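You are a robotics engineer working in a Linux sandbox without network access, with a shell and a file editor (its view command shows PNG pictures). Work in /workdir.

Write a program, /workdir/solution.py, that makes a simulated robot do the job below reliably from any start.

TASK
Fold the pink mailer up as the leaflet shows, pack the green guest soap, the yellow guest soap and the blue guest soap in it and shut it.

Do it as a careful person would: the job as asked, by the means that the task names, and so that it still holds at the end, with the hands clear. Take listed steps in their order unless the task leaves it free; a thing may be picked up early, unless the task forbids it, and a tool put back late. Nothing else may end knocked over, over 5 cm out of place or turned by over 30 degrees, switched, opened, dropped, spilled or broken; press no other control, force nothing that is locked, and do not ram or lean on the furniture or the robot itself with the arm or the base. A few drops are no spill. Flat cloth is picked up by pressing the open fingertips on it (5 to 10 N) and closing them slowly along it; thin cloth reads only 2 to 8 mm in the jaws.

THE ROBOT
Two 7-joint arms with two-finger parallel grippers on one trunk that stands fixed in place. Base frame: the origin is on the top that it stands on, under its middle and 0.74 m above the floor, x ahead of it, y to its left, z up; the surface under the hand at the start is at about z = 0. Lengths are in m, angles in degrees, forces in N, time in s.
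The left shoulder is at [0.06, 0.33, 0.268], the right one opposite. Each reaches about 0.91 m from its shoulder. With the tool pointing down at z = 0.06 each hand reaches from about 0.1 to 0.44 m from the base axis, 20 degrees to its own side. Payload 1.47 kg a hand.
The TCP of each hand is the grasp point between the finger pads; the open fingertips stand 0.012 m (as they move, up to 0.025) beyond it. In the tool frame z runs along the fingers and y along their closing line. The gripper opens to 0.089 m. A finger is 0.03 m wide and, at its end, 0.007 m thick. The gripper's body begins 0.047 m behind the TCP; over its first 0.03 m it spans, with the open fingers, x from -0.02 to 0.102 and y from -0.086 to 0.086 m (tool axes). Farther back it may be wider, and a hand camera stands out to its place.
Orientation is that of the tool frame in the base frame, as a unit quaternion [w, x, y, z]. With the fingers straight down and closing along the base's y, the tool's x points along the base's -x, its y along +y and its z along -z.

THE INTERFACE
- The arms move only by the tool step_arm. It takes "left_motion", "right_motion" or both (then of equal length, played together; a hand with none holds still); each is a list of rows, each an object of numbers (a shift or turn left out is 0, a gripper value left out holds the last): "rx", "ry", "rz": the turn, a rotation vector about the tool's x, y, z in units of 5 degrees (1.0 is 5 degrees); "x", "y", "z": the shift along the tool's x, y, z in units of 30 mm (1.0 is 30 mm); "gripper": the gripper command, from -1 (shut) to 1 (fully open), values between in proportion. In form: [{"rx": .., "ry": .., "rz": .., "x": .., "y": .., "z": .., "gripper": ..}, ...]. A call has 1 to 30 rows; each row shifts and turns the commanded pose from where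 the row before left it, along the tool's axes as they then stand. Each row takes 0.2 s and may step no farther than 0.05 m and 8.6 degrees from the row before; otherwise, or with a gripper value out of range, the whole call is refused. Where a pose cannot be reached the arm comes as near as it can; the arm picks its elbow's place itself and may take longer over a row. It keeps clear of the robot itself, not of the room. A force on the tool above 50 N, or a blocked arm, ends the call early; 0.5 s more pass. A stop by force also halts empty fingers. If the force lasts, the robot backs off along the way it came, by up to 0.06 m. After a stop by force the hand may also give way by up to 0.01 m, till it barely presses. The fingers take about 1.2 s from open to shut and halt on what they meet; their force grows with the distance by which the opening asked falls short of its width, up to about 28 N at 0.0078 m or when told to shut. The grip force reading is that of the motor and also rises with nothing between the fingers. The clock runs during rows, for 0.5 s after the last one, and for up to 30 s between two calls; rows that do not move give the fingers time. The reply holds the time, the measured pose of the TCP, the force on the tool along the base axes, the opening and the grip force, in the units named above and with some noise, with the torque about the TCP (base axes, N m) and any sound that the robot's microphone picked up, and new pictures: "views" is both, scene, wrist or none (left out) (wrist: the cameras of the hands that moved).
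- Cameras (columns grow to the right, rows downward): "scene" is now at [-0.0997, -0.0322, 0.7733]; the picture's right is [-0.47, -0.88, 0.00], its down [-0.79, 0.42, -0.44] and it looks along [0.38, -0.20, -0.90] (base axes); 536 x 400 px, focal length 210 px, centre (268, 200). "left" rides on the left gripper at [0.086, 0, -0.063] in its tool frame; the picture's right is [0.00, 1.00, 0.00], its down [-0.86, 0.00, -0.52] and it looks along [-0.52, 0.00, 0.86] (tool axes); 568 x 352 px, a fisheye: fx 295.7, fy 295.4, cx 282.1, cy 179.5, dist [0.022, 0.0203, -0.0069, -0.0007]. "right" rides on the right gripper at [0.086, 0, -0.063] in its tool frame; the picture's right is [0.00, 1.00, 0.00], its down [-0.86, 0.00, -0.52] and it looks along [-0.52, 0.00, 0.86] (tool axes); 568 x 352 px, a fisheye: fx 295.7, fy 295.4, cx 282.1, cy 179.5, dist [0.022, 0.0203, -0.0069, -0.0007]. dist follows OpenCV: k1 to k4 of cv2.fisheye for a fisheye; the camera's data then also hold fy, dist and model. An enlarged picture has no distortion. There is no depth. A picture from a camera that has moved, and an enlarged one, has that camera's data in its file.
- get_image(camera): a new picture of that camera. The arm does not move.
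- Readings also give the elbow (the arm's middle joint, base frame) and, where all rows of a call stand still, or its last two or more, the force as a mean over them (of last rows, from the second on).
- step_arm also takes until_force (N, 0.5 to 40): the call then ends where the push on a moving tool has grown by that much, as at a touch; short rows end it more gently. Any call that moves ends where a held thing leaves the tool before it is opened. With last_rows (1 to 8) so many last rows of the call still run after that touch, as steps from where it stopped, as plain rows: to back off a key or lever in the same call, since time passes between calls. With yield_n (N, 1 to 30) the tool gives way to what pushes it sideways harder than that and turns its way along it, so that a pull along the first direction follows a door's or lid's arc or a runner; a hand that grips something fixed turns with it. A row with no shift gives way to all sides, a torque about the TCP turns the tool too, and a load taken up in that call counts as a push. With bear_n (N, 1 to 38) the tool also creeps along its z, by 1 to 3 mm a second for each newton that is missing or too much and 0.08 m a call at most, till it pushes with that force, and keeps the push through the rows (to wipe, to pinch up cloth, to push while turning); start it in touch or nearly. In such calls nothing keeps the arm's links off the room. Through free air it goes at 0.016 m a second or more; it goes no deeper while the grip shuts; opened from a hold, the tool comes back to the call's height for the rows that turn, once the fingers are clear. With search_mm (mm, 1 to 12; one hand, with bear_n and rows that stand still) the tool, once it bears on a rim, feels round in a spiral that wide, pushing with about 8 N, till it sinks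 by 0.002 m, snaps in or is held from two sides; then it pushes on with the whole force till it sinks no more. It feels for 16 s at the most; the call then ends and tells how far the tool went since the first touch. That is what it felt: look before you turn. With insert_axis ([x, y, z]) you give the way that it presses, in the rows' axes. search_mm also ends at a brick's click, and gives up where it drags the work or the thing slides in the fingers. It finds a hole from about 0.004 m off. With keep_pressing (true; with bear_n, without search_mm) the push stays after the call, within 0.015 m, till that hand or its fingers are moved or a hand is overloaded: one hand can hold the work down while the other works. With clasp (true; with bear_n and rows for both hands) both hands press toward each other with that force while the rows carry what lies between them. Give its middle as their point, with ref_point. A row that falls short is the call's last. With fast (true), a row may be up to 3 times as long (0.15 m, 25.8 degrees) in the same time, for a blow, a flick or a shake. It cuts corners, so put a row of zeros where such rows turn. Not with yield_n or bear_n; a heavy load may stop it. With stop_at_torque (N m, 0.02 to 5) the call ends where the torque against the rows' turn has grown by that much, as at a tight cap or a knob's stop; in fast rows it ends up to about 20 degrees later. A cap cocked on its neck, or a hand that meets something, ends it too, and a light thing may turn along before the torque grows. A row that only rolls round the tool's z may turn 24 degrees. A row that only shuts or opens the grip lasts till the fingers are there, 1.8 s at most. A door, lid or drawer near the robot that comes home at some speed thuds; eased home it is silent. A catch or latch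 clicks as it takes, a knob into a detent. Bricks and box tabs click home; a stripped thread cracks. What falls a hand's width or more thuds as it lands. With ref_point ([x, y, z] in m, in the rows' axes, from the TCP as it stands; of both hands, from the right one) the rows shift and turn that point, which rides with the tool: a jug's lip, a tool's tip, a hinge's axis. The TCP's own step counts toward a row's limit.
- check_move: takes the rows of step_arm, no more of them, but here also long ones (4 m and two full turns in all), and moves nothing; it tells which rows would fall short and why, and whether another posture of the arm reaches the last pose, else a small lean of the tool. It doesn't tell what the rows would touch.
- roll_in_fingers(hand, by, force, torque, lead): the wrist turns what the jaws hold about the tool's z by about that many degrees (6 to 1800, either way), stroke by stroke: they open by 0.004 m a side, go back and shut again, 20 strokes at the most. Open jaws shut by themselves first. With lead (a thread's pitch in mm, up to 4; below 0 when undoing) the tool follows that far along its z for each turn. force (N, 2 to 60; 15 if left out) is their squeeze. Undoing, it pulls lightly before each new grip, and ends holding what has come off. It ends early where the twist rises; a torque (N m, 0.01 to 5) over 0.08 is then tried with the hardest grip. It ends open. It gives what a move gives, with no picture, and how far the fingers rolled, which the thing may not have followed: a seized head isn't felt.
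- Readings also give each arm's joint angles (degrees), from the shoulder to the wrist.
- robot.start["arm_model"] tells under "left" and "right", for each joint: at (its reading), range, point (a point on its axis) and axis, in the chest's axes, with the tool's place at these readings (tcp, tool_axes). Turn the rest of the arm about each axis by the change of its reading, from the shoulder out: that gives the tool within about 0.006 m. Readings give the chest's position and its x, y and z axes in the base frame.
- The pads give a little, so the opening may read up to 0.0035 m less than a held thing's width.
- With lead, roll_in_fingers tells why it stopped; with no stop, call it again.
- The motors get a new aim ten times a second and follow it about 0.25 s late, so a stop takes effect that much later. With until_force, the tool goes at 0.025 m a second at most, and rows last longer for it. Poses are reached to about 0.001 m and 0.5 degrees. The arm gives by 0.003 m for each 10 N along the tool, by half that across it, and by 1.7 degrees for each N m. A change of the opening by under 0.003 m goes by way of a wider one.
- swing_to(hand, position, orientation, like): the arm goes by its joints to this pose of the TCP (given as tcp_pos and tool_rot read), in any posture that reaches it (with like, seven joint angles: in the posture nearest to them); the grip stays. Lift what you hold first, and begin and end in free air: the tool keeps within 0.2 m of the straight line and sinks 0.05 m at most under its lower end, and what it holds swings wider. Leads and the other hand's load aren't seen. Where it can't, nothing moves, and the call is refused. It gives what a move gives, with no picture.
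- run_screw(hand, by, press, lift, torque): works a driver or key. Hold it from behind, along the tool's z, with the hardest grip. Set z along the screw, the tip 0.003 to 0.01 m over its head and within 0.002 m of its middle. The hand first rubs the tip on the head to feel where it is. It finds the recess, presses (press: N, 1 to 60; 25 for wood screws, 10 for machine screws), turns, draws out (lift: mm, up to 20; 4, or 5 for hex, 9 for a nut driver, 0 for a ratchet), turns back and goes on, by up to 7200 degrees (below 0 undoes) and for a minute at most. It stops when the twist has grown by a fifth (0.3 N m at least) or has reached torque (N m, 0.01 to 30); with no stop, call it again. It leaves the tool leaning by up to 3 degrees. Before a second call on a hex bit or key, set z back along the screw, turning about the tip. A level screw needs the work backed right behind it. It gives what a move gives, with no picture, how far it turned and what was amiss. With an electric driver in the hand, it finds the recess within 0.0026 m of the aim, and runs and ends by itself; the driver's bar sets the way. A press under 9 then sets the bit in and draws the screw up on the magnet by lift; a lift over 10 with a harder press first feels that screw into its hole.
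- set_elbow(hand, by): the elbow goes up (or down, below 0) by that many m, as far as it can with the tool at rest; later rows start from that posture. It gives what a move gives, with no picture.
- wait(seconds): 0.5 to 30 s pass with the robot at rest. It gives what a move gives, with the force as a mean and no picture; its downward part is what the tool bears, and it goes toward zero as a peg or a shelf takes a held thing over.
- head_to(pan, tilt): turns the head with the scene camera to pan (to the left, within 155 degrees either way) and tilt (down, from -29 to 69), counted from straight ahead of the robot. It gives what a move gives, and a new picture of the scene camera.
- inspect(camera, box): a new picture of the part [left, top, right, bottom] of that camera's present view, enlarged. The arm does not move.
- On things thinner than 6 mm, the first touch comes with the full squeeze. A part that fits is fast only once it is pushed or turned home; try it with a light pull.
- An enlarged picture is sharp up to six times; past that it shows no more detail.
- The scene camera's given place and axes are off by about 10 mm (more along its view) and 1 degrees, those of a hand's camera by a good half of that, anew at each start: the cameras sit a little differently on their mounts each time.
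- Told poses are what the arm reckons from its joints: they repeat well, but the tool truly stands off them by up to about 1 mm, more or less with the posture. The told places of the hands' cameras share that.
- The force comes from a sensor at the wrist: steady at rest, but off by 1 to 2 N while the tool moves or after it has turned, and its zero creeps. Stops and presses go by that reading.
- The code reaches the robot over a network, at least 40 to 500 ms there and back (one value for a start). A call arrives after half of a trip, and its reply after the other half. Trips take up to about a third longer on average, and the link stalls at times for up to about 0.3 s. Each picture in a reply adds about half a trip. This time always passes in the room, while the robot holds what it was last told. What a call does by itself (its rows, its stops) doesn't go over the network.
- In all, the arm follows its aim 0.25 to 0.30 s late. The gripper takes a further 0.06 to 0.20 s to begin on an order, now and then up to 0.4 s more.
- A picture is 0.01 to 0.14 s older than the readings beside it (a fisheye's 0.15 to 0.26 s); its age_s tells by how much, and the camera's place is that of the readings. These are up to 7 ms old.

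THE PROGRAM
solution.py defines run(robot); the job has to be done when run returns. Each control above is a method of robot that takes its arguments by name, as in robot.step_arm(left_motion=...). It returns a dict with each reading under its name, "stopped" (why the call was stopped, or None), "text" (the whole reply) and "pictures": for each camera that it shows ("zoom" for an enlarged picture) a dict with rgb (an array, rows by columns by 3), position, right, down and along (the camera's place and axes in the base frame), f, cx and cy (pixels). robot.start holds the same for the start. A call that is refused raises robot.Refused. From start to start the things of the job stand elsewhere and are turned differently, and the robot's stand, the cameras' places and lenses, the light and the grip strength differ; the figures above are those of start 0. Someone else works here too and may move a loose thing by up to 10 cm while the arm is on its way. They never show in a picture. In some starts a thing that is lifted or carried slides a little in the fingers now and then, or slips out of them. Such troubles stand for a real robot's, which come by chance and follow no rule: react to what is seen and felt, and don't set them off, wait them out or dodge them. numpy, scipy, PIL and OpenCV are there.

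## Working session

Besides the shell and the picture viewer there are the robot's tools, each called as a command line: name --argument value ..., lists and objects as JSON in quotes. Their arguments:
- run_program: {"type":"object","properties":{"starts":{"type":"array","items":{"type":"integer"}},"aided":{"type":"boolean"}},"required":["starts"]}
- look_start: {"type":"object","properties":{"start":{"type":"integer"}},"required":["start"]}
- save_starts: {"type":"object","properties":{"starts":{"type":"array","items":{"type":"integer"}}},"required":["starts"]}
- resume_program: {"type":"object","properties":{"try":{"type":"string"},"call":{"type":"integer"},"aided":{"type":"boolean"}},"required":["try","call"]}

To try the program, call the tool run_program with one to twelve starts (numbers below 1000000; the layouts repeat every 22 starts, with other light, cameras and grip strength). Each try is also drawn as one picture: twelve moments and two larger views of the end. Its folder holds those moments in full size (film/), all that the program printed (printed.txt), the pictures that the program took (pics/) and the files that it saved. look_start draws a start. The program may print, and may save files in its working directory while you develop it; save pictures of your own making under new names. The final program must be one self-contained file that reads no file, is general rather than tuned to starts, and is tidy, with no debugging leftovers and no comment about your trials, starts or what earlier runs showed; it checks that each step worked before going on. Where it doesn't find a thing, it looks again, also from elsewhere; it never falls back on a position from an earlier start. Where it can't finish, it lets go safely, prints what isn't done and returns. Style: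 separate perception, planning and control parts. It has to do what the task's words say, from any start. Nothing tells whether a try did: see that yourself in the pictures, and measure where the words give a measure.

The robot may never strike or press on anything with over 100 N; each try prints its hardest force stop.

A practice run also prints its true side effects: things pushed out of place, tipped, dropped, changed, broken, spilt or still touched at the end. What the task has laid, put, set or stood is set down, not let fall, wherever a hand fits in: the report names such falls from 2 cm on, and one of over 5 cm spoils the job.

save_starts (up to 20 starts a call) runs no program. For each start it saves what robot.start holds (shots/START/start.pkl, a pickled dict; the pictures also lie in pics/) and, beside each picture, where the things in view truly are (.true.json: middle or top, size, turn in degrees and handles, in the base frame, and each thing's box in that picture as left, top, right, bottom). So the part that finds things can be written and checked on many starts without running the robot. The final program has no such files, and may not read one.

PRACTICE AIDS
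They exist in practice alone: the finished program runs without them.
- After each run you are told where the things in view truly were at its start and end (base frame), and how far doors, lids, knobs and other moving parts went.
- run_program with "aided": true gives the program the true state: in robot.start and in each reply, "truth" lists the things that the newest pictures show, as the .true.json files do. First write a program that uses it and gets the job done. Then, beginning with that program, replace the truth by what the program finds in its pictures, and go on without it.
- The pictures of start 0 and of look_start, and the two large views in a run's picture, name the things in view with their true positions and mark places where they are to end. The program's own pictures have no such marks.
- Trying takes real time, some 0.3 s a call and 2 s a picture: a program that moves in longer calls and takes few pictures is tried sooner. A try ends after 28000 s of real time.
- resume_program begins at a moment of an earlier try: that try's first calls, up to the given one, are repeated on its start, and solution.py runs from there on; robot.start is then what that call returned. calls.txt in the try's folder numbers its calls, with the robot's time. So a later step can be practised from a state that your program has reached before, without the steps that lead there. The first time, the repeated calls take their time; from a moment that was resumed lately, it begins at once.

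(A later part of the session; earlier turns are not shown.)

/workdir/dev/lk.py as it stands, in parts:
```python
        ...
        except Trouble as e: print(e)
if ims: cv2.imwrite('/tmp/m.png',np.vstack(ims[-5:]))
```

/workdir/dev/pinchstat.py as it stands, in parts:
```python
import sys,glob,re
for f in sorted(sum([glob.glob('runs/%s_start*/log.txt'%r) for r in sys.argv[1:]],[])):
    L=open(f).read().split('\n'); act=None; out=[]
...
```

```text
truly, parts that move: pink mailer tuck flap turns from 90 (shut) to 0 (open) degrees: -0 at the start, -0.2 to 115 on the way, 89 at the end; pink mailer left lid wing turns from 90 (shut) to 0 (open) degrees: 0 at the start, 0 to 164.2 on the way, 94.4 at the end; pink mailer lid turns from 90 (shut) to 0 (open) degrees: -0 at the start, -0 to 90.6 on the way, 90.5 at the end; pink mailer left back ear turns from 90 (shut) to 0 (open) degrees: 0 at the start, -24.7 to 163 on the way, 89.4 at the end; pink mailer right lid wing turns from 90 (shut) to 0 (open) degrees: 0 at the start, 0 to 162.4 on the way, 94.7 at the end; pink mailer back wall turns from 90 (shut) to 0 (open) degrees: -0 at the start, -0 to 146.5 on the way, 91.4 at the end; pink mailer right back ear turns from 90 (shut) to 0 (open) degrees: 0 at the start, -11.5 to 168.9 on the way, 89.8 at the end; pink mailer right wall top turns from 90 (shut) to 0 (open) degrees: 0 at the start, 0 to 96.6 on the way, 90 at the end
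park one: the fingers did not close on the soap
park one: stopped in row 21 (left hand): the held thing left the tool; the commanded pose is now the measured one
pack next: stopped in row 23 (right hand): the held thing left the tool; the commanded pose is now the measured one
pack next: stopped in row 19 (left hand): the held thing left the tool; the commanded pose is now the measured one
The mailer is folded, packed and shut.

start 47: the program ran to its end; ended at 2667 s after 1090 calls; force stops 0; side effects: none; picture: runs/106_start47/film.png
truly, at the start (base frame, m): pink mailer middle [0.146, 0.171, 0.002], turned 92.0 degrees; green guest soap middle [0.164, -0.28, 0.01], turned -13.0 degrees; pink mailer inside top [0.142, 0.171, 0.003], turned 92.0 degrees; yellow guest soap middle [0.148, -0.144, 0.01], turned 175.0 degrees; blue guest soap middle [0.097, 0.501, 0.01], turned -23.0 degrees; pink mailer left front ear middle [0.228, 0.052, 0.002], turned to -0.0 degrees (shut 90.0, open 0.0); pink mailer front wall middle [0.224, 0.174, 0.002], turned to 0.0 degrees (shut 90.0, open 0.0); pink mailer left outer wall middle [0.151, 0.041, 0.002], turned to -0.0 degrees (shut 90.0, open 0.0); pink mailer left wall top middle [0.153, 0.011, 0.002], turned to -0.0 degrees (shut 90.0, open 0.0); pink mailer left inner wall middle [0.154, -0.018, 0.002], turned to 0.0 degrees (shut 90.0, open 0.0); pink mailer right front ear middle [0.217, 0.296, 0.002], turned to -0.0 degrees (shut 90.0, open 0.0); pink mailer right inner wall middle [0.138, 0.359, 0.002], turned to 0.0 degrees (shut 90.0, open 0.0); pink mailer right wall top middle [0.139, 0.331, 0.002], turned to 0.0 degrees (shut 90.0, open 0.0)
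truly, at the end (base frame, m): pink mailer middle [0.264, 0.149, 0.002], turned -89.0 degrees; pink mailer left wall top middle [0.261, 0.249, 0.055], turned to 85.2 degrees (shut 90.0, open 0.0); pink mailer lid middle [0.264, 0.149, 0.053], turned to 90.1 degrees (shut 90.0, open 0.0); pink mailer left lid wing middle [0.261, 0.24, 0.034], turned to 90.3 degrees (shut 90.0, open 0.0); pink mailer left inner wall middle [0.261, 0.245, 0.029], turned to 94.0 degrees (shut 90.0, open 0.0); pink mailer left outer wall middle [0.261, 0.252, 0.028], turned to 89.5 degrees (shut 90.0, open 0.0); pink mailer back wall middle [0.314, 0.15, 0.028], turned to 91.4 degrees (shut 90.0, open 0.0); pink mailer tuck flap middle [0.215, 0.147, 0.029], turned to 89.4 degrees (shut 90.0, open 0.0); pink mailer front wall middle [0.212, 0.147, 0.028], turned to 88.9 degrees (shut 90.0, open 0.0); pink mailer right wall top middle [0.266, 0.048, 0.055], turned to 86.7 degrees (shut 90.0, open 0.0); pink mailer right lid wing middle [0.266, 0.058, 0.034], turned to 93.9 degrees (shut 90.0, open 0.0); pink mailer right inner wall middle [0.266, 0.052, 0.029], turned to 92.5 degrees (shut 90.0, open 0.0); pink mailer right outer wall middle [0.266, 0.045, 0.028], turned to 89.5 degrees (shut 90.0, open 0.0); pink mailer right front ear middle [0.236, 0.048, 0.027], turned to 89.8 degrees (shut 90.0, open 0.0)
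truly, parts that move: pink mailer left front ear turns from 90 (shut) to 0 (open) degrees: -0 at the start, -26.9 to 169.3 on the way, 89.7 at the end; pink mailer front wall turns from 90 (shut) to 0 (open) degrees: 0 at the start, 0 to 145.8 on the way, 88.9 at the end; pink mailer left outer wall turns from 90 (shut) to 0 (open) degrees: -0 at the start, -0.1 to 90.4 on the way, 89.5 at the end; pink mailer left wall top turns from 90 (shut) to 0 (open) degrees: -0 at the start, -0 to 96.2 on the way, 85.2 at the end; pink mailer left inner wall turns from 90 (shut) to 0 (open) degrees: 0 at the start, 0 to 109.3 on the way, 94 at the end; pink mailer right front ear turns from 90 (shut) to 0 (open) degrees: -0 at the start, -26.9 to 171.5 on the way, 89.8 at the end; pink mailer right inner wall turns from 90 (shut) to 0 (open) degrees: 0 at the start, 0 to 108.4 on the way, 92.5 at the end; pink mailer right wall top turns from 90 (shut) to 0 (open) degrees: 0 at the start, -0.4 to 90 on the way, 86.7 at the end
park one: stopped in row 10 (left hand): the held thing left the tool; the commanded pose is now the measured one
The mailer is folded, packed and shut.

start 48: the program ran to its end; ended at 1860 s after 832 calls; force stops 0; side effects: none; picture: runs/106_start48/film.png
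truly, at the start (base frame, m): pink mailer middle [0.107, 0.146, 0.002], turned -87.0 degrees; green guest soap middle [0.26, 0.403, 0.01], turned -145.0 degrees; pink mailer inside top [0.111, 0.146, 0.003], turned -87.0 degrees; yellow guest soap middle [0.159, 0.479, 0.01], turned 163.0 degrees; blue guest soap middle [0.11, -0.174, 0.01], turned -45.0 degrees; mailer leaflet middle [0.484, 0.214, 0.133], turned -82.0 degrees; pink mailer tuck flap middle [0.334, 0.159, 0.002], turned to -0.0 degrees (shut 90.0, open 0.0); pink mailer right lid wing middle [0.268, 0.044, 0.002], turned to 0.0 degrees (shut 90.0, open 0.0); pink mailer lid middle [0.261, 0.155, 0.002], turned to -0.0 degrees (shut 90.0, open 0.0); pink mailer right back ear middle [0.19, 0.028, 0.002], turned to 0.0 degrees (shut 90.0, open 0.0); pink mailer left lid wing middle [0.255, 0.266, 0.002], turned to 0.0 degrees (shut 90.0, open 0.0); pink mailer back wall middle [0.185, 0.151, 0.002], turned to -0.0 degrees (shut 90.0, open 0.0); pink mailer left back ear middle [0.176, 0.273, 0.002], turned to 0.0 degrees (shut 90.0, open 0.0); pink mailer right outer wall middle [0.114, 0.016, 0.002], turned to -0.0 degrees (shut 90.0, open 0.0); pink mailer right wall top middle [0.116, -0.013, 0.002], turned to 0.0 degrees (shut 90.0, open 0.0); pink mailer right inner wall middle [0.117, -0.042, 0.002], turned to 0.0 degrees (shut 90.0, open 0.0)
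truly, at the end (base frame, m): pink mailer middle [0.286, 0.148, 0.002], turned -89.0 degrees; pink mailer left wall top middle [0.285, 0.248, 0.055], turned to 85.6 degrees (shut 90.0, open 0.0); pink mailer lid middle [0.286, 0.148, 0.053], turned to 89.8 degrees (shut 90.0, open 0.0); pink mailer left lid wing middle [0.285, 0.238, 0.034], turned to 95.7 degrees (shut 90.0, open 0.0); mailer leaflet middle [0.484, 0.214, 0.133], turned -82.0 degrees; pink mailer left inner wall middle [0.285, 0.244, 0.029], turned to 93.6 degrees (shut 90.0, open 0.0); pink mailer left outer wall middle [0.285, 0.251, 0.028], turned to 89.5 degrees (shut 90.0, open 0.0); pink mailer back wall middle [0.337, 0.148, 0.028], turned to 91.4 degrees (shut 90.0, open 0.0); pink mailer tuck flap middle [0.237, 0.148, 0.029], turned to 89.8 degrees (shut 90.0, open 0.0); pink mailer front wall middle [0.234, 0.147, 0.028], turned to 88.9 degrees (shut 90.0, open 0.0); pink mailer right wall top middle [0.287, 0.048, 0.055], turned to 86.6 degrees (shut 90.0, open 0.0); pink mailer right lid wing middle [0.287, 0.057, 0.034], turned to 93.4 degrees (shut 90.0, open 0.0); pink mailer right inner wall middle [0.287, 0.052, 0.029], turned to 92.6 degrees (shut 90.0, open 0.0); pink mailer right outer wall middle [0.287, 0.044, 0.028], turned to 89.5 degrees (shut 90.0, open 0.0); pink mailer right front ear middle [0.257, 0.048, 0.027], turned to 89.8 degrees (shut 90.0, open 0.0); coffee soap bar middle [0.378, 0.53, 0.029], turned -92.0 degrees
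truly, parts that move: pink mailer tuck flap turns from 90 (shut) to 0 (open) degrees: -0 at the start, -0.3 to 128.7 on the way, 89.8 at the end; pink mailer right lid wing turns from 90 (shut) to 0 (open) degrees: 0 at the start, 0 to 163.9 on the way, 93.4 at the end; pink mailer lid turns from 90 (shut) to 0 (open) degrees: -0 at the start, -0 to 89.9 on the way, 89.8 at the end; pink mailer right back ear turns from 90 (shut) to 0 (open) degrees: 0 at the start, -25.6 to 167.1 on the way, 89.5 at the end; pink mailer left lid wing turns from 90 (shut) to 0 (open) degrees: 0 at the start, 0 to 163.8 on the way, 95.7 at the end; pink mailer back wall turns from 90 (shut) to 0 (open) degrees: -0 at the start, -0 to 146.8 on the way, 91.4 at the end; pink mailer left back ear turns from 90 (shut) to 0 (open) degrees: 0 at the start, -25.6 to 171.3 on the way, 89.4 at the end; pink mailer right outer wall turns from 90 (shut) to 0 (open) degrees: -0 at the start, -0 to 90.7 on the way, 89.5 at the end
The mailer is folded, packed and shut.

start 49: the program ran to its end; ended at 2725 s after 1076 calls; force stops 0; side effects: none; picture: runs/106_start49/film.png
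truly, at the start (base frame, m): pink mailer middle [0.141, -0.133, 0.002], turned 71.0 degrees; green guest soap middle [0.072, -0.49, 0.01], turned -75.0 degrees; pink mailer inside top [0.137, -0.131, 0.003], turned 71.0 degrees; yellow guest soap middle [0.227, -0.483, 0.01], turned -163.0 degrees; blue guest soap middle [0.11, 0.125, 0.01], turned -66.0 degrees; coffee soap bar middle [-0.128, -0.58, 0.029], turned 88.0 degrees; pink mailer right front ear middle [0.252, -0.041, 0.002], turned to -0.0 degrees (shut 90.0, open 0.0); pink mailer right inner wall middle [0.201, 0.046, 0.002], turned to -0.0 degrees (shut 90.0, open 0.0); pink mailer right wall top middle [0.192, 0.019, 0.002], turned to -0.0 degrees (shut 90.0, open 0.0); pink mailer right outer wall middle [0.182, -0.01, 0.002], turned to -0.0 degrees (shut 90.0, open 0.0); pink mailer front wall middle [0.215, -0.158, 0.002], turned to 0.0 degrees (shut 90.0, open 0.0); pink mailer right back ear middle [0.107, 0.007, 0.002], turned to 0.0 degrees (shut 90.0, open 0.0)
truly, at the end (base frame, m): pink mailer middle [0.268, -0.15, 0.002], turned -91.0 degrees; pink mailer right wall top middle [0.267, -0.251, 0.055], turned to 84.8 degrees (shut 90.0, open 0.0); pink mailer lid middle [0.268, -0.15, 0.053], turned to 90.1 degrees (shut 90.0, open 0.0); pink mailer right lid wing middle [0.267, -0.242, 0.034], turned to 91.3 degrees (shut 90.0, open 0.0); pink mailer right inner wall middle [0.267, -0.247, 0.029], turned to 94.3 degrees (shut 90.0, open 0.0); pink mailer right outer wall middle [0.267, -0.254, 0.028], turned to 89.5 degrees (shut 90.0, open 0.0); pink mailer right front ear middle [0.237, -0.25, 0.028], turned to 89.4 degrees (shut 90.0, open 0.0); pink mailer back wall middle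 [0.319, -0.151, 0.028], turned to 91.4 degrees (shut 90.0, open 0.0); pink mailer tuck flap middle [0.219, -0.15, 0.029], turned to 89.3 degrees (shut 90.0, open 0.0); pink mailer front wall middle [0.215, -0.15, 0.028], turned to 87.6 degrees (shut 90.0, open 0.0); pink mailer left wall top middle [0.269, -0.05, 0.055], turned to 87.2 degrees (shut 90.0, open 0.0); pink mailer left lid wing middle [0.269, -0.059, 0.034], turned to 92.4 degrees (shut 90.0, open 0.0); pink mailer left inner wall middle [0.269, -0.054, 0.029], turned to 92.0 degrees (shut 90.0, open 0.0); pink mailer left outer wall middle [0.269, -0.047, 0.028], turned to 89.5 degrees (shut 90.0, open 0.0); pink mailer left front ear middle [0.239, -0.05, 0.028], turned to 89.8 degrees (shut 90.0, open 0.0)
truly, parts that move: pink mailer right front ear turns from 90 (shut) to 0 (open) degrees: -0 at the start, -24.7 to 172 on the way, 89.4 at the end; pink mailer right inner wall turns from 90 (shut) to 0 (open) degrees: -0 at the start, -0 to 108.6 on the way, 94.3 at the end; pink mailer right wall top turns from 90 (shut) to 0 (open) degrees: -0 at the start, -0 to 91 on the way, 84.8 at the end; pink mailer right outer wall turns from 90 (shut) to 0 (open) degrees: -0 at the start, -0 to 90.4 on the way, 89.5 at the end; pink mailer front wall turns from 90 (shut) to 0 (open) degrees: 0 at the start, 0 to 145.1 on the way, 87.6 at the end; pink mailer right back ear turns from 90 (shut) to 0 (open) degrees: 0 at the start, -22.3 to 167.7 on the way, 89.8 at the end; pink mailer left front ear turns from 90 (shut) to 0 (open) degrees: -0 at the start, -24.7 to 172 on the way, 89.8 at the end; pink mailer left outer wall turns from 90 (shut) to 0 (open) degrees: -0 at the start, -0 to 90.7 on the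 way, 89.5 at the end
The mailer is folded, packed and shut.

start 50: the program ran to its end; ended at 2014 s after 911 calls; force stops 2, the hardest at 50 N; side effects: none; picture: runs/106_start50/film.png
truly, at the start (base frame, m): pink mailer middle [0.114, 0.103, 0.002], turned -91.0 degrees; green guest soap middle [0.219, 0.372, 0.01], turned -147.0 degrees; pink mailer inside top [0.118, 0.103, 0.003], turned -91.0 degrees; yellow guest soap middle [0.107, 0.474, 0.01], turned -109.0 degrees; blue guest soap middle [0.333, -0.16, 0.01], turned 132.0 degrees; mailer leaflet middle [0.476, 0.197, 0.133], turned -96.0 degrees; pink mailer tuck flap middle [0.341, 0.1, 0.002], turned to -0.0 degrees (shut 90.0, open 0.0); pink mailer lid middle [0.268, 0.101, 0.002], turned to -0.0 degrees (shut 90.0, open 0.0); pink mailer right lid wing middle [0.267, -0.01, 0.002], turned to 0.0 degrees (shut 90.0, open 0.0); pink mailer left lid wing middle [0.271, 0.212, 0.002], turned to 0.0 degrees (shut 90.0, open 0.0); pink mailer back wall middle [0.192, 0.102, 0.002], turned to -0.0 degrees (shut 90.0, open 0.0); pink mailer right back ear middle [0.188, -0.02, 0.002], turned to 0.0 degrees (shut 90.0, open 0.0); pink mailer left back ear middle [0.192, 0.224, 0.002], turned to 0.0 degrees (shut 90.0, open 0.0); pink mailer right outer wall middle [0.112, -0.027, 0.002], turned to -0.0 degrees (shut 90.0, open 0.0); pink mailer right wall top middle [0.111, -0.057, 0.002], turned to 0.0 degrees (shut 90.0, open 0.0); coffee soap bar middle [0.378, 0.53, 0.029], turned -92.0 degrees
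truly, at the end (base frame, m): pink mailer middle [0.29, 0.154, 0.002], turned -89.0 degrees; pink mailer left wall top middle [0.289, 0.254, 0.055], turned to 86.6 degrees (shut 90.0, open 0.0); pink mailer lid middle [0.291, 0.154, 0.052], turned to 92.3 degrees (shut 90.0, open 0.0); pink mailer left lid wing middle [0.29, 0.245, 0.033], turned to 94.1 degrees (shut 90.0, open 0.0); mailer leaflet middle [0.476, 0.197, 0.133], turned -96.0 degrees; pink mailer left inner wall middle [0.289, 0.25, 0.029], turned to 92.6 degrees (shut 90.0, open 0.0); pink mailer left outer wall middle [0.289, 0.257, 0.028], turned to 89.5 degrees (shut 90.0, open 0.0); pink mailer back wall middle [0.341, 0.155, 0.028], turned to 90.1 degrees (shut 90.0, open 0.0); pink mailer tuck flap middle [0.242, 0.153, 0.027], turned to 87.1 degrees (shut 90.0, open 0.0); pink mailer front wall middle [0.238, 0.153, 0.028], turned to 88.5 degrees (shut 90.0, open 0.0); pink mailer right wall top middle [0.291, 0.054, 0.055], turned to 87.1 degrees (shut 90.0, open 0.0); pink mailer right lid wing middle [0.293, 0.063, 0.033], turned to 93.7 degrees (shut 90.0, open 0.0); pink mailer right inner wall middle [0.291, 0.058, 0.029], turned to 92.1 degrees (shut 90.0, open 0.0); pink mailer right outer wall middle [0.291, 0.05, 0.028], turned to 89.5 degrees (shut 90.0, open 0.0); pink mailer right front ear middle [0.261, 0.054, 0.027], turned to 89.7 degrees (shut 90.0, open 0.0); coffee soap bar middle [0.378, 0.53, 0.029], turned -92.0 degrees
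truly, parts that move: pink mailer tuck flap turns from 90 (shut) to 0 (open) degrees: -0 at the start, -0.2 to 114.8 on the way, 87.1 at the end; pink mailer lid turns from 90 (shut) to 0 (open) degrees: -0 at the start, -0 to 92.6 on the way, 92.3 at the end; pink mailer right lid wing turns from 90 (shut) to 0 (open) degrees: 0 at the start, 0 to 163.3 on the way, 93.7 at the end; pink mailer left lid wing turns from 90 (shut) to 0 (open) degrees: 0 at the start, 0 to 161.8 on the way, 94.1 at the end; pink mailer back wall turns from 90 (shut) to 0 (open) degrees: -0 at the start, -0 to 147.4 on the way, 90.1 at the end; pink mailer right back ear turns from 90 (shut) to 0 (open) degrees: 0 at the start, -27.6 to 165.7 on the way, 89.4 at the end; pink mailer left back ear turns from 90 (shut) to 0 (open) degrees: 0 at the start, -27.6 to 167.1 on the way, 89.4 at the end; pink mailer right outer wall turns from 90 (shut) to 0 (open) degrees: -0 at the start, -0 to 90.5 on the way, 89.5 at the end
fold lid: stopped in row 24 (right hand): the force on the tool passed its limit at 50 N (the readings are from after the stop); the commanded pose is now the measured one
press lid: stopped in row 6 (left hand): the force on the tool passed its limit at 50 N (the readings are from after the stop); the commanded pose is now the measured one
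The mailer is folded, packed and shut.

start 51: the program ran to its end; ended at 2381 s after 954 calls; force stops 1, the hardest at 50 N; side effects: none; picture: runs/106_start51/film.png
truly, at the start (base frame, m): pink mailer middle [0.164, -0.118, 0.002], turned 110.0 degrees; green guest soap middle [0.057, -0.512, 0.01], turned 124.0 degrees; pink mailer inside top [0.16, -0.12, 0.003], turned 110.0 degrees; yellow guest soap middle [0.176, -0.514, 0.01], turned -63.0 degrees; blue guest soap middle [0.002, 0.12, 0.01], turned -82.0 degrees; pink mailer front wall middle [0.237, -0.092, 0.002], turned to 0.0 degrees (shut 90.0, open 0.0); pink mailer left front ear middle [0.278, -0.207, 0.002], turned to -0.0 degrees (shut 90.0, open 0.0); coffee soap bar middle [-0.078, -0.53, 0.029], turned 88.0 degrees; pink mailer right front ear middle [0.194, 0.023, 0.002], turned to -0.0 degrees (shut 90.0, open 0.0); pink mailer left outer wall middle [0.208, -0.241, 0.002], turned to -0.0 degrees (shut 90.0, open 0.0); pink mailer left wall top middle [0.218, -0.269, 0.002], turned to -0.0 degrees (shut 90.0, open 0.0); pink mailer right outer wall middle [0.12, 0.004, 0.002], turned to -0.0 degrees (shut 90.0, open 0.0); pink mailer left inner wall middle [0.228, -0.296, 0.002], turned to 0.0 degrees (shut 90.0, open 0.0); pink mailer right wall top middle [0.109, 0.032, 0.002], turned to 0.0 degrees (shut 90.0, open 0.0); pink mailer back wall middle [0.09, -0.145, 0.002], turned to -0.0 degrees (shut 90.0, open 0.0); pink mailer right inner wall middle [0.1, 0.059, 0.002], turned to 0.0 degrees (shut 90.0, open 0.0)
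truly, at the end (base frame, m): pink mailer middle [0.287, -0.149, 0.002], turned -90.0 degrees; pink mailer right wall top middle [0.287, -0.249, 0.055], turned to 86.9 degrees (shut 90.0, open 0.0); pink mailer lid middle [0.287, -0.149, 0.053], turned to 90.0 degrees (shut 90.0, open 0.0); pink mailer right lid wing middle [0.287, -0.239, 0.034], turned to 96.2 degrees (shut 90.0, open 0.0); pink mailer right inner wall middle [0.287, -0.246, 0.029], turned to 92.3 degrees (shut 90.0, open 0.0); pink mailer right outer wall middle [0.287, -0.253, 0.028], turned to 89.5 degrees (shut 90.0, open 0.0); pink mailer back wall middle [0.338, -0.149, 0.028], turned to 91.4 degrees (shut 90.0, open 0.0); pink mailer tuck flap middle [0.238, -0.149, 0.029], turned to 89.5 degrees (shut 90.0, open 0.0); pink mailer front wall middle [0.235, -0.149, 0.028], turned to 88.5 degrees (shut 90.0, open 0.0); pink mailer left wall top middle [0.287, -0.049, 0.055], turned to 87.2 degrees (shut 90.0, open 0.0); pink mailer left lid wing middle [0.287, -0.058, 0.034], turned to 92.7 degrees (shut 90.0, open 0.0); pink mailer left inner wall middle [0.287, -0.053, 0.029], turned to 92.0 degrees (shut 90.0, open 0.0); pink mailer left outer wall middle [0.287, -0.046, 0.028], turned to 89.5 degrees (shut 90.0, open 0.0); pink mailer left front ear middle [0.257, -0.049, 0.027], turned to 89.7 degrees (shut 90.0, open 0.0)
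truly, parts that move: pink mailer front wall turns from 90 (shut) to 0 (open) degrees: 0 at the start, 0 to 145.3 on the way, 88.5 at the end; pink mailer left front ear turns from 90 (shut) to 0 (open) degrees: -0 at the start, -25.4 to 171 on the way, 89.7 at the end; pink mailer right front ear turns from 90 (shut) to 0 (open) degrees: -0 at the start, -25.4 to 172 on the way, 89.8 at the end; pink mailer left outer wall turns from 90 (shut) to 0 (open) degrees: -0 at the start, -0 to 90.5 on the way, 89.5 at the end; pink mailer left wall top turns from 90 (shut) to 0 (open) degrees: -0 at the start, -0.4 to 92 on the way, 87.2 at the end; pink mailer right outer wall turns from 90 (shut) to 0 (open) degrees: -0 at the start, -0 to 90.4 on the way, 89.5 at the end; pink mailer left inner wall turns from 90 (shut) to 0 (open) degrees: 0 at the start, -1.5 to 108.8 on the way, 92 at the end; pink mailer right wall top turns from 90 (shut) to 0 (open) degrees: 0 at the start, 0 to 97 on the way, 86.9 at the end
pack next: the green soap is no longer where it was
press lid: stopped in row 20 (left hand): the force on the tool passed its limit at 50 N (the readings are from after the stop); the commanded pose is now the measured one
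The mailer is folded, packed and shut.

start 52: the program ran to its end; ended at 2050 s after 926 calls; force stops 0; side effects: none; picture: runs/106_start52/film.png
truly, at the start (base frame, m): pink mailer middle [0.124, 0.061, 0.002], turned -96.0 degrees; green guest soap middle [0.289, 0.354, 0.01], turned 83.0 degrees; pink mailer inside top [0.128, 0.06, 0.003], turned -96.0 degrees; yellow guest soap middle [0.207, 0.347, 0.01], turned 97.0 degrees; blue guest soap middle [0.171, -0.203, 0.01], turned -1.0 degrees; mailer leaflet middle [0.491, -0.082, 0.133], turned -93.0 degrees; pink mailer tuck flap middle [0.35, 0.036, 0.002], turned to -0.0 degrees (shut 90.0, open 0.0); coffee soap bar middle [0.378, 0.43, 0.029], turned -92.0 degrees; pink mailer lid middle [0.278, 0.044, 0.002], turned to -0.0 degrees (shut 90.0, open 0.0); pink mailer right lid wing middle [0.267, -0.066, 0.002], turned to 0.0 degrees (shut 90.0, open 0.0); pink mailer left lid wing middle [0.291, 0.155, 0.002], turned to 0.0 degrees (shut 90.0, open 0.0); pink mailer back wall middle [0.202, 0.052, 0.002], turned to -0.0 degrees (shut 90.0, open 0.0); pink mailer right back ear middle [0.188, -0.069, 0.002], turned to 0.0 degrees (shut 90.0, open 0.0); pink mailer left back ear middle [0.214, 0.174, 0.002], turned to 0.0 degrees (shut 90.0, open 0.0); pink mailer right outer wall middle [0.111, -0.069, 0.002], turned to -0.0 degrees (shut 90.0, open 0.0); pink mailer left outer wall middle [0.138, 0.19, 0.002], turned to -0.0 degrees (shut 90.0, open 0.0)
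truly, at the end (base frame, m): pink mailer middle [0.286, 0.147, 0.002], turned -90.0 degrees; pink mailer left wall top middle [0.285, 0.248, 0.055], turned to 86.2 degrees (shut 90.0, open 0.0); pink mailer lid middle [0.286, 0.147, 0.053], turned to 90.7 degrees (shut 90.0, open 0.0); pink mailer left lid wing middle [0.285, 0.237, 0.034], turned to 95.5 degrees (shut 90.0, open 0.0); pink mailer left inner wall middle [0.285, 0.244, 0.029], turned to 93.0 degrees (shut 90.0, open 0.0); pink mailer left outer wall middle [0.285, 0.251, 0.028], turned to 89.5 degrees (shut 90.0, open 0.0); pink mailer left front ear middle [0.255, 0.247, 0.027], turned to 89.4 degrees (shut 90.0, open 0.0); pink mailer back wall middle [0.336, 0.147, 0.028], turned to 91.4 degrees (shut 90.0, open 0.0); pink mailer tuck flap middle [0.237, 0.147, 0.028], turned to 88.8 degrees (shut 90.0, open 0.0); pink mailer front wall middle [0.233, 0.147, 0.028], turned to 88.3 degrees (shut 90.0, open 0.0); pink mailer right wall top middle [0.286, 0.047, 0.055], turned to 86.6 degrees (shut 90.0, open 0.0); mailer leaflet middle [0.491, -0.082, 0.133], turned -93.0 degrees; pink mailer right lid wing middle [0.286, 0.057, 0.034], turned to 94.1 degrees (shut 90.0, open 0.0); pink mailer right inner wall middle [0.286, 0.051, 0.029], turned to 92.6 degrees (shut 90.0, open 0.0); coffee soap bar middle [0.378, 0.43, 0.029], turned -92.0 degrees; pink mailer right outer wall middle [0.286, 0.044, 0.028], turned to 89.5 degrees (shut 90.0, open 0.0)
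truly, parts that move: pink mailer tuck flap turns from 90 (shut) to 0 (open) degrees: -0 at the start, -0.2 to 116.1 on the way, 88.8 at the end; pink mailer lid turns from 90 (shut) to 0 (open) degrees: -0 at the start, -0 to 90.8 on the way, 90.7 at the end; pink mailer right lid wing turns from 90 (shut) to 0 (open) degrees: 0 at the start, 0 to 163 on the way, 94.1 at the end; pink mailer left lid wing turns from 90 (shut) to 0 (open) degrees: 0 at the start, 0 to 163.6 on the way, 95.5 at the end; pink mailer back wall turns from 90 (shut) to 0 (open) degrees: -0 at the start, -0 to 145.8 on the way, 91.4 at the end; pink mailer right back ear turns from 90 (shut) to 0 (open) degrees: 0 at the start, -22.8 to 164.3 on the way, 89.4 at the end; pink mailer left back ear turns from 90 (shut) to 0 (open) degrees: 0 at the start, -22.8 to 168.8 on the way, 89.4 at the end; pink mailer right outer wall turns from 90 (shut) to 0 (open) degrees: -0 at the start, -0 to 90.5 on the way, 89.5 at the end
park one: the fingers did not close on the soap
pack next: stopped in row 11 (left hand): the held thing left the tool; the commanded pose is now the measured one
The mailer is folded, packed and shut.

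start 53: the program ran to its end; ended at 2239 s after 846 calls; force stops 0; side effects: none; picture: runs/106_start53/film.png
truly, at the start (base frame, m): pink mailer middle [0.11, 0.151, 0.002], turned -95.0 degrees; green guest soap middle [0.214, 0.475, 0.01], turned -135.0 degrees; pink mailer inside top [0.114, 0.15, 0.003], turned -95.0 degrees; yellow guest soap middle [0.058, 0.537, 0.01], turned -12.0 degrees; blue guest soap middle [0.22, -0.076, 0.01], turned -143.0 degrees; mailer leaflet middle [0.456, 0.052, 0.133], turned -100.0 degrees; pink mailer tuck flap middle [0.336, 0.13, 0.002], turned to -0.0 degrees (shut 90.0, open 0.0); pink mailer right lid wing middle [0.254, 0.026, 0.002], turned to 0.0 degrees (shut 90.0, open 0.0); pink mailer lid middle [0.264, 0.136, 0.002], turned to -0.0 degrees (shut 90.0, open 0.0); pink mailer left lid wing middle [0.275, 0.247, 0.002], turned to 0.0 degrees (shut 90.0, open 0.0); pink mailer right back ear middle [0.175, 0.022, 0.002], turned to 0.0 degrees (shut 90.0, open 0.0); pink mailer back wall middle [0.188, 0.143, 0.002], turned to -0.0 degrees (shut 90.0, open 0.0); pink mailer left back ear middle [0.198, 0.265, 0.002], turned to 0.0 degrees (shut 90.0, open 0.0)
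truly, at the end (base frame, m): pink mailer middle [0.285, 0.149, 0.002], turned -89.0 degrees; pink mailer left wall top middle [0.284, 0.249, 0.055], turned to 84.5 degrees (shut 90.0, open 0.0); pink mailer lid middle [0.285, 0.149, 0.053], turned to 90.2 degrees (shut 90.0, open 0.0); pink mailer left lid wing middle [0.284, 0.239, 0.034], turned to 95.6 degrees (shut 90.0, open 0.0); pink mailer left inner wall middle [0.284, 0.245, 0.029], turned to 94.7 degrees (shut 90.0, open 0.0); pink mailer left outer wall middle [0.284, 0.252, 0.028], turned to 89.5 degrees (shut 90.0, open 0.0); pink mailer back wall middle [0.336, 0.149, 0.028], turned to 91.4 degrees (shut 90.0, open 0.0); pink mailer tuck flap middle [0.236, 0.148, 0.029], turned to 89.3 degrees (shut 90.0, open 0.0); pink mailer front wall middle [0.233, 0.148, 0.028], turned to 89.0 degrees (shut 90.0, open 0.0); pink mailer right wall top middle [0.286, 0.048, 0.055], turned to 86.4 degrees (shut 90.0, open 0.0); mailer leaflet middle [0.456, 0.052, 0.133], turned -100.0 degrees; pink mailer right lid wing middle [0.286, 0.058, 0.034], turned to 94.0 degrees (shut 90.0, open 0.0); pink mailer right inner wall middle [0.286, 0.052, 0.029], turned to 92.8 degrees (shut 90.0, open 0.0); pink mailer right outer wall middle [0.287, 0.045, 0.028], turned to 89.5 degrees (shut 90.0, open 0.0); pink mailer right front ear middle [0.257, 0.048, 0.027], turned to 89.9 degrees (shut 90.0, open 0.0); coffee soap bar middle [0.378, 0.53, 0.029], turned -92.0 degrees
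truly, parts that move: pink mailer tuck flap turns from 90 (shut) to 0 (open) degrees: -0 at the start, -0.2 to 115.1 on the way, 89.3 at the end; pink mailer right lid wing turns from 90 (shut) to 0 (open) degrees: 0 at the start, 0 to 162.9 on the way, 94 at the end; pink mailer lid turns from 90 (shut) to 0 (open) degrees: -0 at the start, -0 to 90.3 on the way, 90.2 at the end; pink mailer left lid wing turns from 90 (shut) to 0 (open) degrees: 0 at the start, 0 to 163.2 on the way, 95.6 at the end; pink mailer right back ear turns from 90 (shut) to 0 (open) degrees: 0 at the start, -23.6 to 164.8 on the way, 89.4 at the end; pink mailer back wall turns from 90 (shut) to 0 (open) degrees: -0 at the start, -0 to 146.1 on the way, 91.4 at the end; pink mailer left back ear turns from 90 (shut) to 0 (open) degrees: 0 at the start, -23.6 to 168.4 on the way, 89.4 at the end; pink mailer left inner wall turns from 90 (shut) to 0 (open) degrees: 0 at the start, 0 to 108.5 on the way, 94.7 at the end
pack next: stopped in row 30 (left hand): the held thing left the tool; the commanded pose is now the measured one
The mailer is folded, packed and shut.

start 54: the program ran to its end; ended at 1956 s after 837 calls; force stops 0; side effects: none; picture: runs/106_start54/film.png
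truly, at the start (base frame, m): pink mailer middle [0.134, -0.137, 0.002], turned -95.0 degrees; green guest soap middle [0.299, 0.117, 0.01], turned -168.0 degrees; pink mailer inside top [0.138, -0.137, 0.003], turned -95.0 degrees; yellow guest soap middle [0.096, 0.17, 0.01], turned -83.0 degrees; blue guest soap middle [0.257, -0.416, 0.01], turned -81.0 degrees; mailer leaflet middle [0.491, -0.228, 0.133], turned -89.0 degrees; pink mailer left lid wing middle [0.298, -0.04, 0.002], turned to 0.0 degrees (shut 90.0, open 0.0); pink mailer tuck flap middle [0.361, -0.157, 0.002], turned to -0.0 degrees (shut 90.0, open 0.0); pink mailer lid middle [0.288, -0.15, 0.002], turned to -0.0 degrees (shut 90.0, open 0.0); coffee soap bar middle [0.378, 0.23, 0.029], turned -92.0 degrees; pink mailer left back ear middle [0.221, -0.022, 0.002], turned to 0.0 degrees (shut 90.0, open 0.0); pink mailer right lid wing middle [0.279, -0.261, 0.002], turned to 0.0 degrees (shut 90.0, open 0.0); pink mailer back wall middle [0.212, -0.144, 0.002], turned to -0.0 degrees (shut 90.0, open 0.0); pink mailer right back ear middle [0.2, -0.265, 0.002], turned to 0.0 degrees (shut 90.0, open 0.0); pink mailer left wall top middle [0.148, 0.022, 0.002], turned to -0.0 degrees (shut 90.0, open 0.0); pink mailer left outer wall middle [0.146, -0.007, 0.002], turned to -0.0 degrees (shut 90.0, open 0.0)
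truly, at the end (base frame, m): pink mailer middle [0.288, -0.146, 0.002], turned -90.0 degrees; pink mailer right wall top middle [0.288, -0.246, 0.055], turned to 85.7 degrees (shut 90.0, open 0.0); pink mailer lid middle [0.288, -0.146, 0.053], turned to 90.4 degrees (shut 90.0, open 0.0); pink mailer right lid wing middle [0.288, -0.236, 0.034], turned to 94.3 degrees (shut 90.0, open 0.0); pink mailer right inner wall middle [0.288, -0.242, 0.029], turned to 93.5 degrees (shut 90.0, open 0.0); pink mailer right outer wall middle [0.288, -0.249, 0.028], turned to 89.5 degrees (shut 90.0, open 0.0); mailer leaflet middle [0.491, -0.228, 0.133], turned -89.0 degrees; pink mailer right front ear middle [0.257, -0.246, 0.028], turned to 89.4 degrees (shut 90.0, open 0.0); coffee soap bar middle [0.378, 0.23, 0.029], turned -92.0 degrees; pink mailer back wall middle [0.339, -0.146, 0.028], turned to 91.4 degrees (shut 90.0, open 0.0); pink mailer tuck flap middle [0.239, -0.146, 0.028], turned to 89.0 degrees (shut 90.0, open 0.0); pink mailer front wall middle [0.235, -0.146, 0.028], turned to 87.0 degrees (shut 90.0, open 0.0); pink mailer left wall top middle [0.288, -0.046, 0.055], turned to 86.8 degrees (shut 90.0, open 0.0); pink mailer left lid wing middle [0.288, -0.056, 0.034], turned to 95.3 degrees (shut 90.0, open 0.0); pink mailer left inner wall middle [0.288, -0.049, 0.029], turned to 92.4 degrees (shut 90.0, open 0.0); pink mailer left outer wall middle [0.288, -0.042, 0.028], turned to 89.5 degrees (shut 90.0, open 0.0)
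truly, parts that move: pink mailer left lid wing turns from 90 (shut) to 0 (open) degrees: 0 at the start, 0 to 163.8 on the way, 95.3 at the end; pink mailer tuck flap turns from 90 (shut) to 0 (open) degrees: -0 at the start, -0.2 to 115.1 on the way, 89 at the end; pink mailer lid turns from 90 (shut) to 0 (open) degrees: -0 at the start, -0 to 90.5 on the way, 90.4 at the end; pink mailer left back ear turns from 90 (shut) to 0 (open) degrees: 0 at the start, -23 to 164.2 on the way, 89.4 at the end; pink mailer right lid wing turns from 90 (shut) to 0 (open) degrees: 0 at the start, 0 to 163.7 on the way, 94.3 at the end; pink mailer back wall turns from 90 (shut) to 0 (open) degrees: -0 at the start, -0 to 145.9 on the way, 91.4 at the end; pink mailer right back ear turns from 90 (shut) to 0 (open) degrees: 0 at the start, -10.5 to 168.2 on the way, 89.5 at the end; pink mailer left wall top turns from 90 (shut) to 0 (open) degrees: -0 at the start, -0.4 to 91.8 on the way, 86.8 at the end
The mailer is folded, packed and shut.

start 55: the program ran to its end; ended at 1982 s after 873 calls; force stops 0; side effects: none; picture: runs/106_start55/film.png
truly, at the start (base frame, m): pink mailer middle [0.153, -0.144, 0.002], turned -93.0 degrees; green guest soap middle [0.267, 0.063, 0.01], turned -88.0 degrees; pink mailer inside top [0.157, -0.144, 0.003], turned -93.0 degrees; yellow guest soap middle [0.094, 0.178, 0.01], turned 68.0 degrees; blue guest soap middle [0.196, -0.431, 0.01], turned -133.0 degrees; mailer leaflet middle [0.501, -0.133, 0.133], turned -91.0 degrees; pink mailer tuck flap middle [0.38, -0.155, 0.002], turned to -0.0 degrees (shut 90.0, open 0.0); pink mailer left lid wing middle [0.314, -0.041, 0.002], turned to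 0.0 degrees (shut 90.0, open 0.0); pink mailer right lid wing middle [0.303, -0.263, 0.002], turned to 0.0 degrees (shut 90.0, open 0.0); coffee soap bar middle [0.378, 0.23, 0.029], turned -92.0 degrees; pink mailer lid middle [0.308, -0.152, 0.002], turned to -0.0 degrees (shut 90.0, open 0.0); pink mailer right back ear middle [0.224, -0.27, 0.002], turned to 0.0 degrees (shut 90.0, open 0.0); pink mailer left back ear middle [0.236, -0.026, 0.002], turned to 0.0 degrees (shut 90.0, open 0.0); pink mailer right inner wall middle [0.144, -0.332, 0.002], turned to 0.0 degrees (shut 90.0, open 0.0); pink mailer right wall top middle [0.145, -0.303, 0.002], turned to 0.0 degrees (shut 90.0, open 0.0); pink mailer back wall middle [0.232, -0.148, 0.002], turned to -0.0 degrees (shut 90.0, open 0.0)
truly, at the end (base frame, m): pink mailer middle [0.287, -0.146, 0.002], turned -90.0 degrees; pink mailer right wall top middle [0.287, -0.246, 0.055], turned to 85.3 degrees (shut 90.0, open 0.0); pink mailer lid middle [0.287, -0.146, 0.053], turned to 90.4 degrees (shut 90.0, open 0.0); pink mailer right lid wing middle [0.287, -0.236, 0.034], turned to 94.4 degrees (shut 90.0, open 0.0); pink mailer right inner wall middle [0.287, -0.242, 0.029], turned to 93.9 degrees (shut 90.0, open 0.0); pink mailer right outer wall middle [0.287, -0.249, 0.028], turned to 89.5 degrees (shut 90.0, open 0.0); coffee soap bar middle [0.378, 0.23, 0.029], turned -92.0 degrees; pink mailer back wall middle [0.338, -0.146, 0.028], turned to 91.4 degrees (shut 90.0, open 0.0); pink mailer tuck flap middle [0.238, -0.146, 0.028], turned to 89.2 degrees (shut 90.0, open 0.0); pink mailer front wall middle [0.235, -0.146, 0.028], turned to 89.0 degrees (shut 90.0, open 0.0); mailer leaflet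 middle [0.501, -0.133, 0.133], turned -91.0 degrees; pink mailer left wall top middle [0.287, -0.046, 0.055], turned to 86.1 degrees (shut 90.0, open 0.0); pink mailer left lid wing middle [0.287, -0.055, 0.034], turned to 94.9 degrees (shut 90.0, open 0.0); pink mailer left inner wall middle [0.287, -0.049, 0.029], turned to 93.2 degrees (shut 90.0, open 0.0); pink mailer left outer wall middle [0.287, -0.042, 0.028], turned to 89.5 degrees (shut 90.0, open 0.0); pink mailer left front ear middle [0.257, -0.046, 0.027], turned to 89.7 degrees (shut 90.0, open 0.0)
truly, parts that move: pink mailer tuck flap turns from 90 (shut) to 0 (open) degrees: -0 at the start, -0.2 to 118.3 on the way, 89.2 at the end; pink mailer left lid wing turns from 90 (shut) to 0 (open) degrees: 0 at the start, 0 to 162.9 on the way, 94.9 at the end; pink mailer right lid wing turns from 90 (shut) to 0 (open) degrees: 0 at the start, 0 to 161.6 on the way, 94.4 at the end; pink mailer lid turns from 90 (shut) to 0 (open) degrees: -0 at the start, -0 to 90.4 on the way, 90.4 at the end; pink mailer right back ear turns from 90 (shut) to 0 (open) degrees: 0 at the start, -11.6 to 168.8 on the way, 89.5 at the end; pink mailer left back ear turns from 90 (shut) to 0 (open) degrees: 0 at the start, -24.9 to 167.8 on the way, 89.4 at the end; pink mailer right inner wall turns from 90 (shut) to 0 (open) degrees: 0 at the start, 0 to 108.5 on the way, 93.9 at the end; pink mailer right wall top turns from 90 (shut) to 0 (open) degrees: 0 at the start, 0 to 91.1 on the way, 85.3 at the end
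park one: the fingers did not close on the soap
park one: stopped in row 1 (left hand): the held thing left the tool; the commanded pose is now the measured one
The mailer is folded, packed and shut.
```

```bash
cd /workdir
cat > dev/endview.py <<'EOF'
import sys,glob,cv2,numpy as np,os
T=[]
for d in sorted(glob.glob('runs/%s_start*'%sys.argv[1]),key=lambda d:int(d.split('start')[1])):
    z=sorted(glob.glob(d+'/pics/*_zoom.png'),key=lambda f:int(os.path.basename(f).split('_')[0]))
    ims=[]
    for k in (-8,-1):
        im=cv2.imread(z[k]); h,w=im.shape[:2]; ims.append(cv2.resize(im[h//12:h*11//12,w//6:w*5//6],(300,280),interpolation=cv2.INTER_AREA))
    im=np.hstack(ims); cv2.putText(im,d.split('start')[1],(4,22),0,0.8,(0,255,255),2); T.append(im)
while len(T)%3: T.append(T[0]*0)
cv2.imwrite('/tmp/m.png',np.vstack([np.hstack(T[i:i+3]) for i in range(0,len(T),3)]))
EOF
python3 dev/endview.py 106; cat runs/106_start46/printed.txt | head
```

```text
park one: the fingers did not close on the soap
park one: stopped in row 21 (left hand): the held thing left the tool; the commanded pose is now the measured one
pack next: stopped in row 23 (right hand): the held thing left the tool; the commanded pose is now the measured one
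pack next: stopped in row 19 (left hand): the held thing left the tool; the commanded pose is now the measured one
The mailer is folded, packed and shut.
```

View /tmp/m.png

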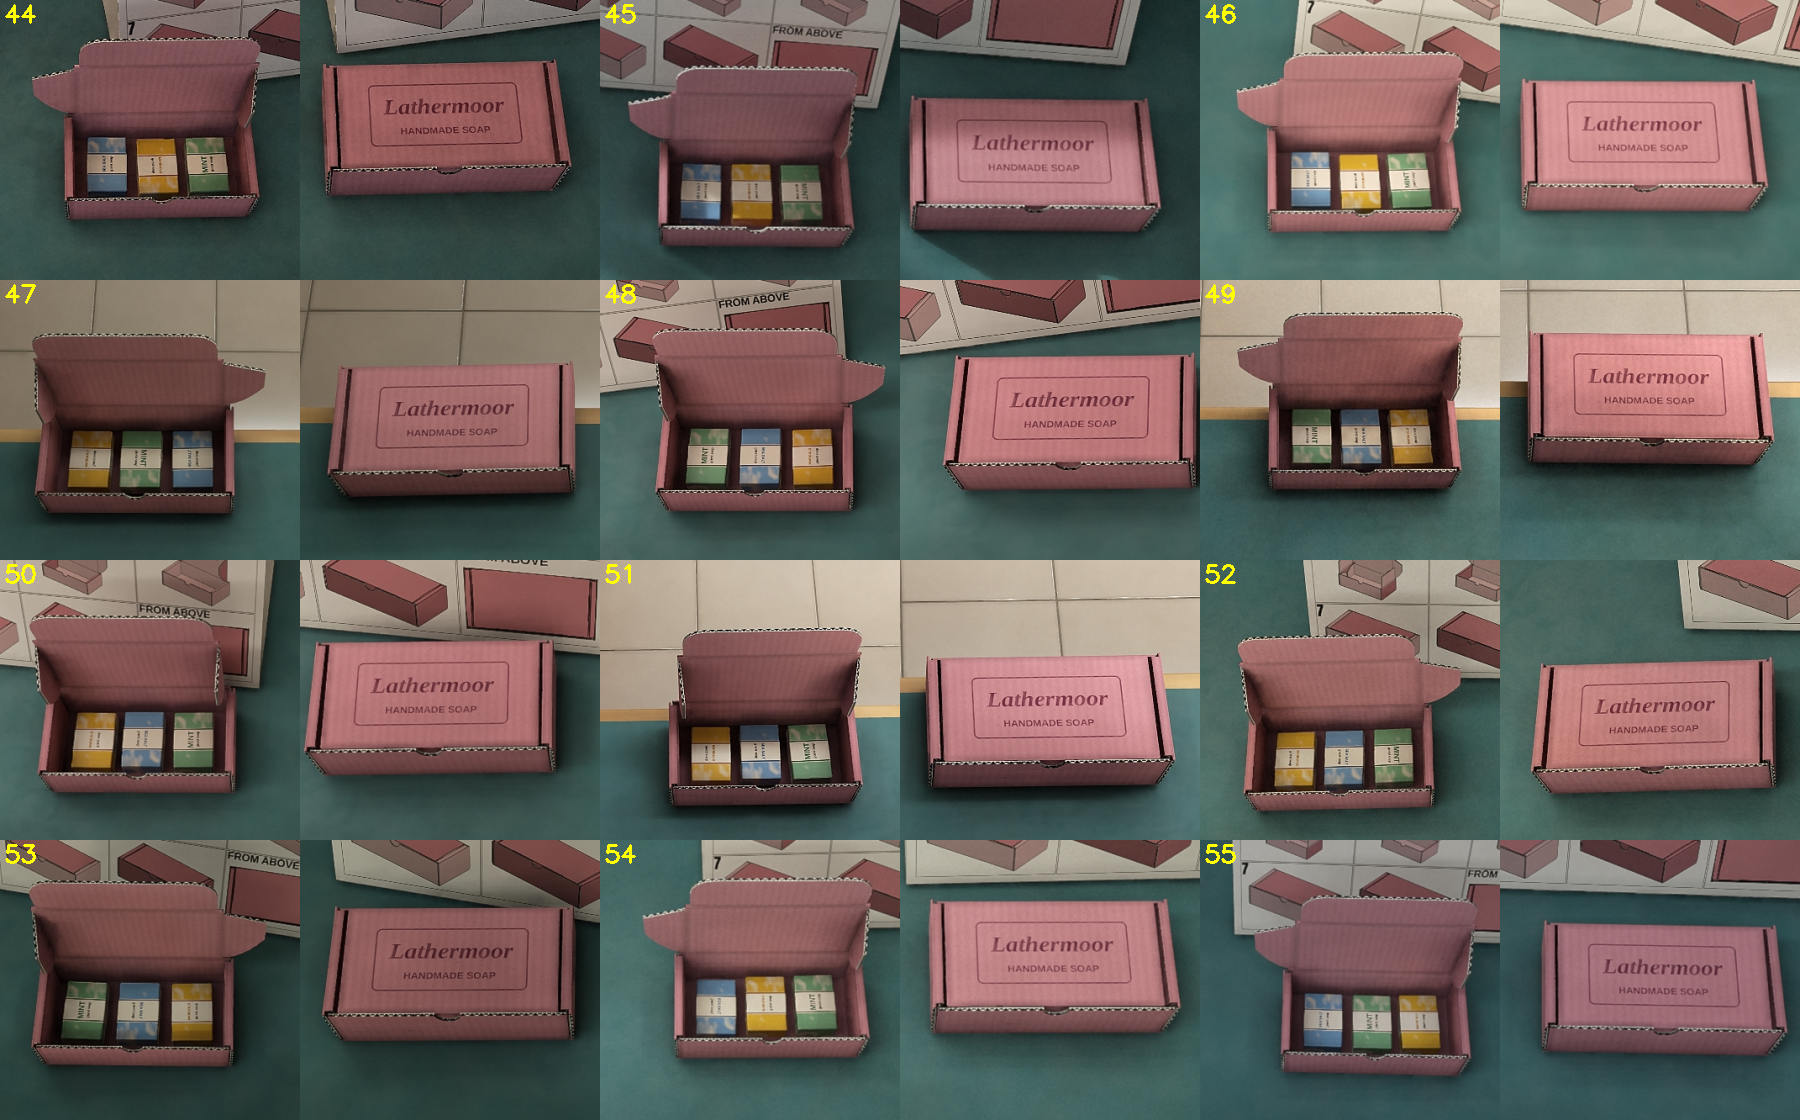

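```bash
cd /workdir; cat src/*.py | cmp - solution.py && echo same; ls runs | tail -3
```

```text
same
106_start53
106_start54
106_start55
```

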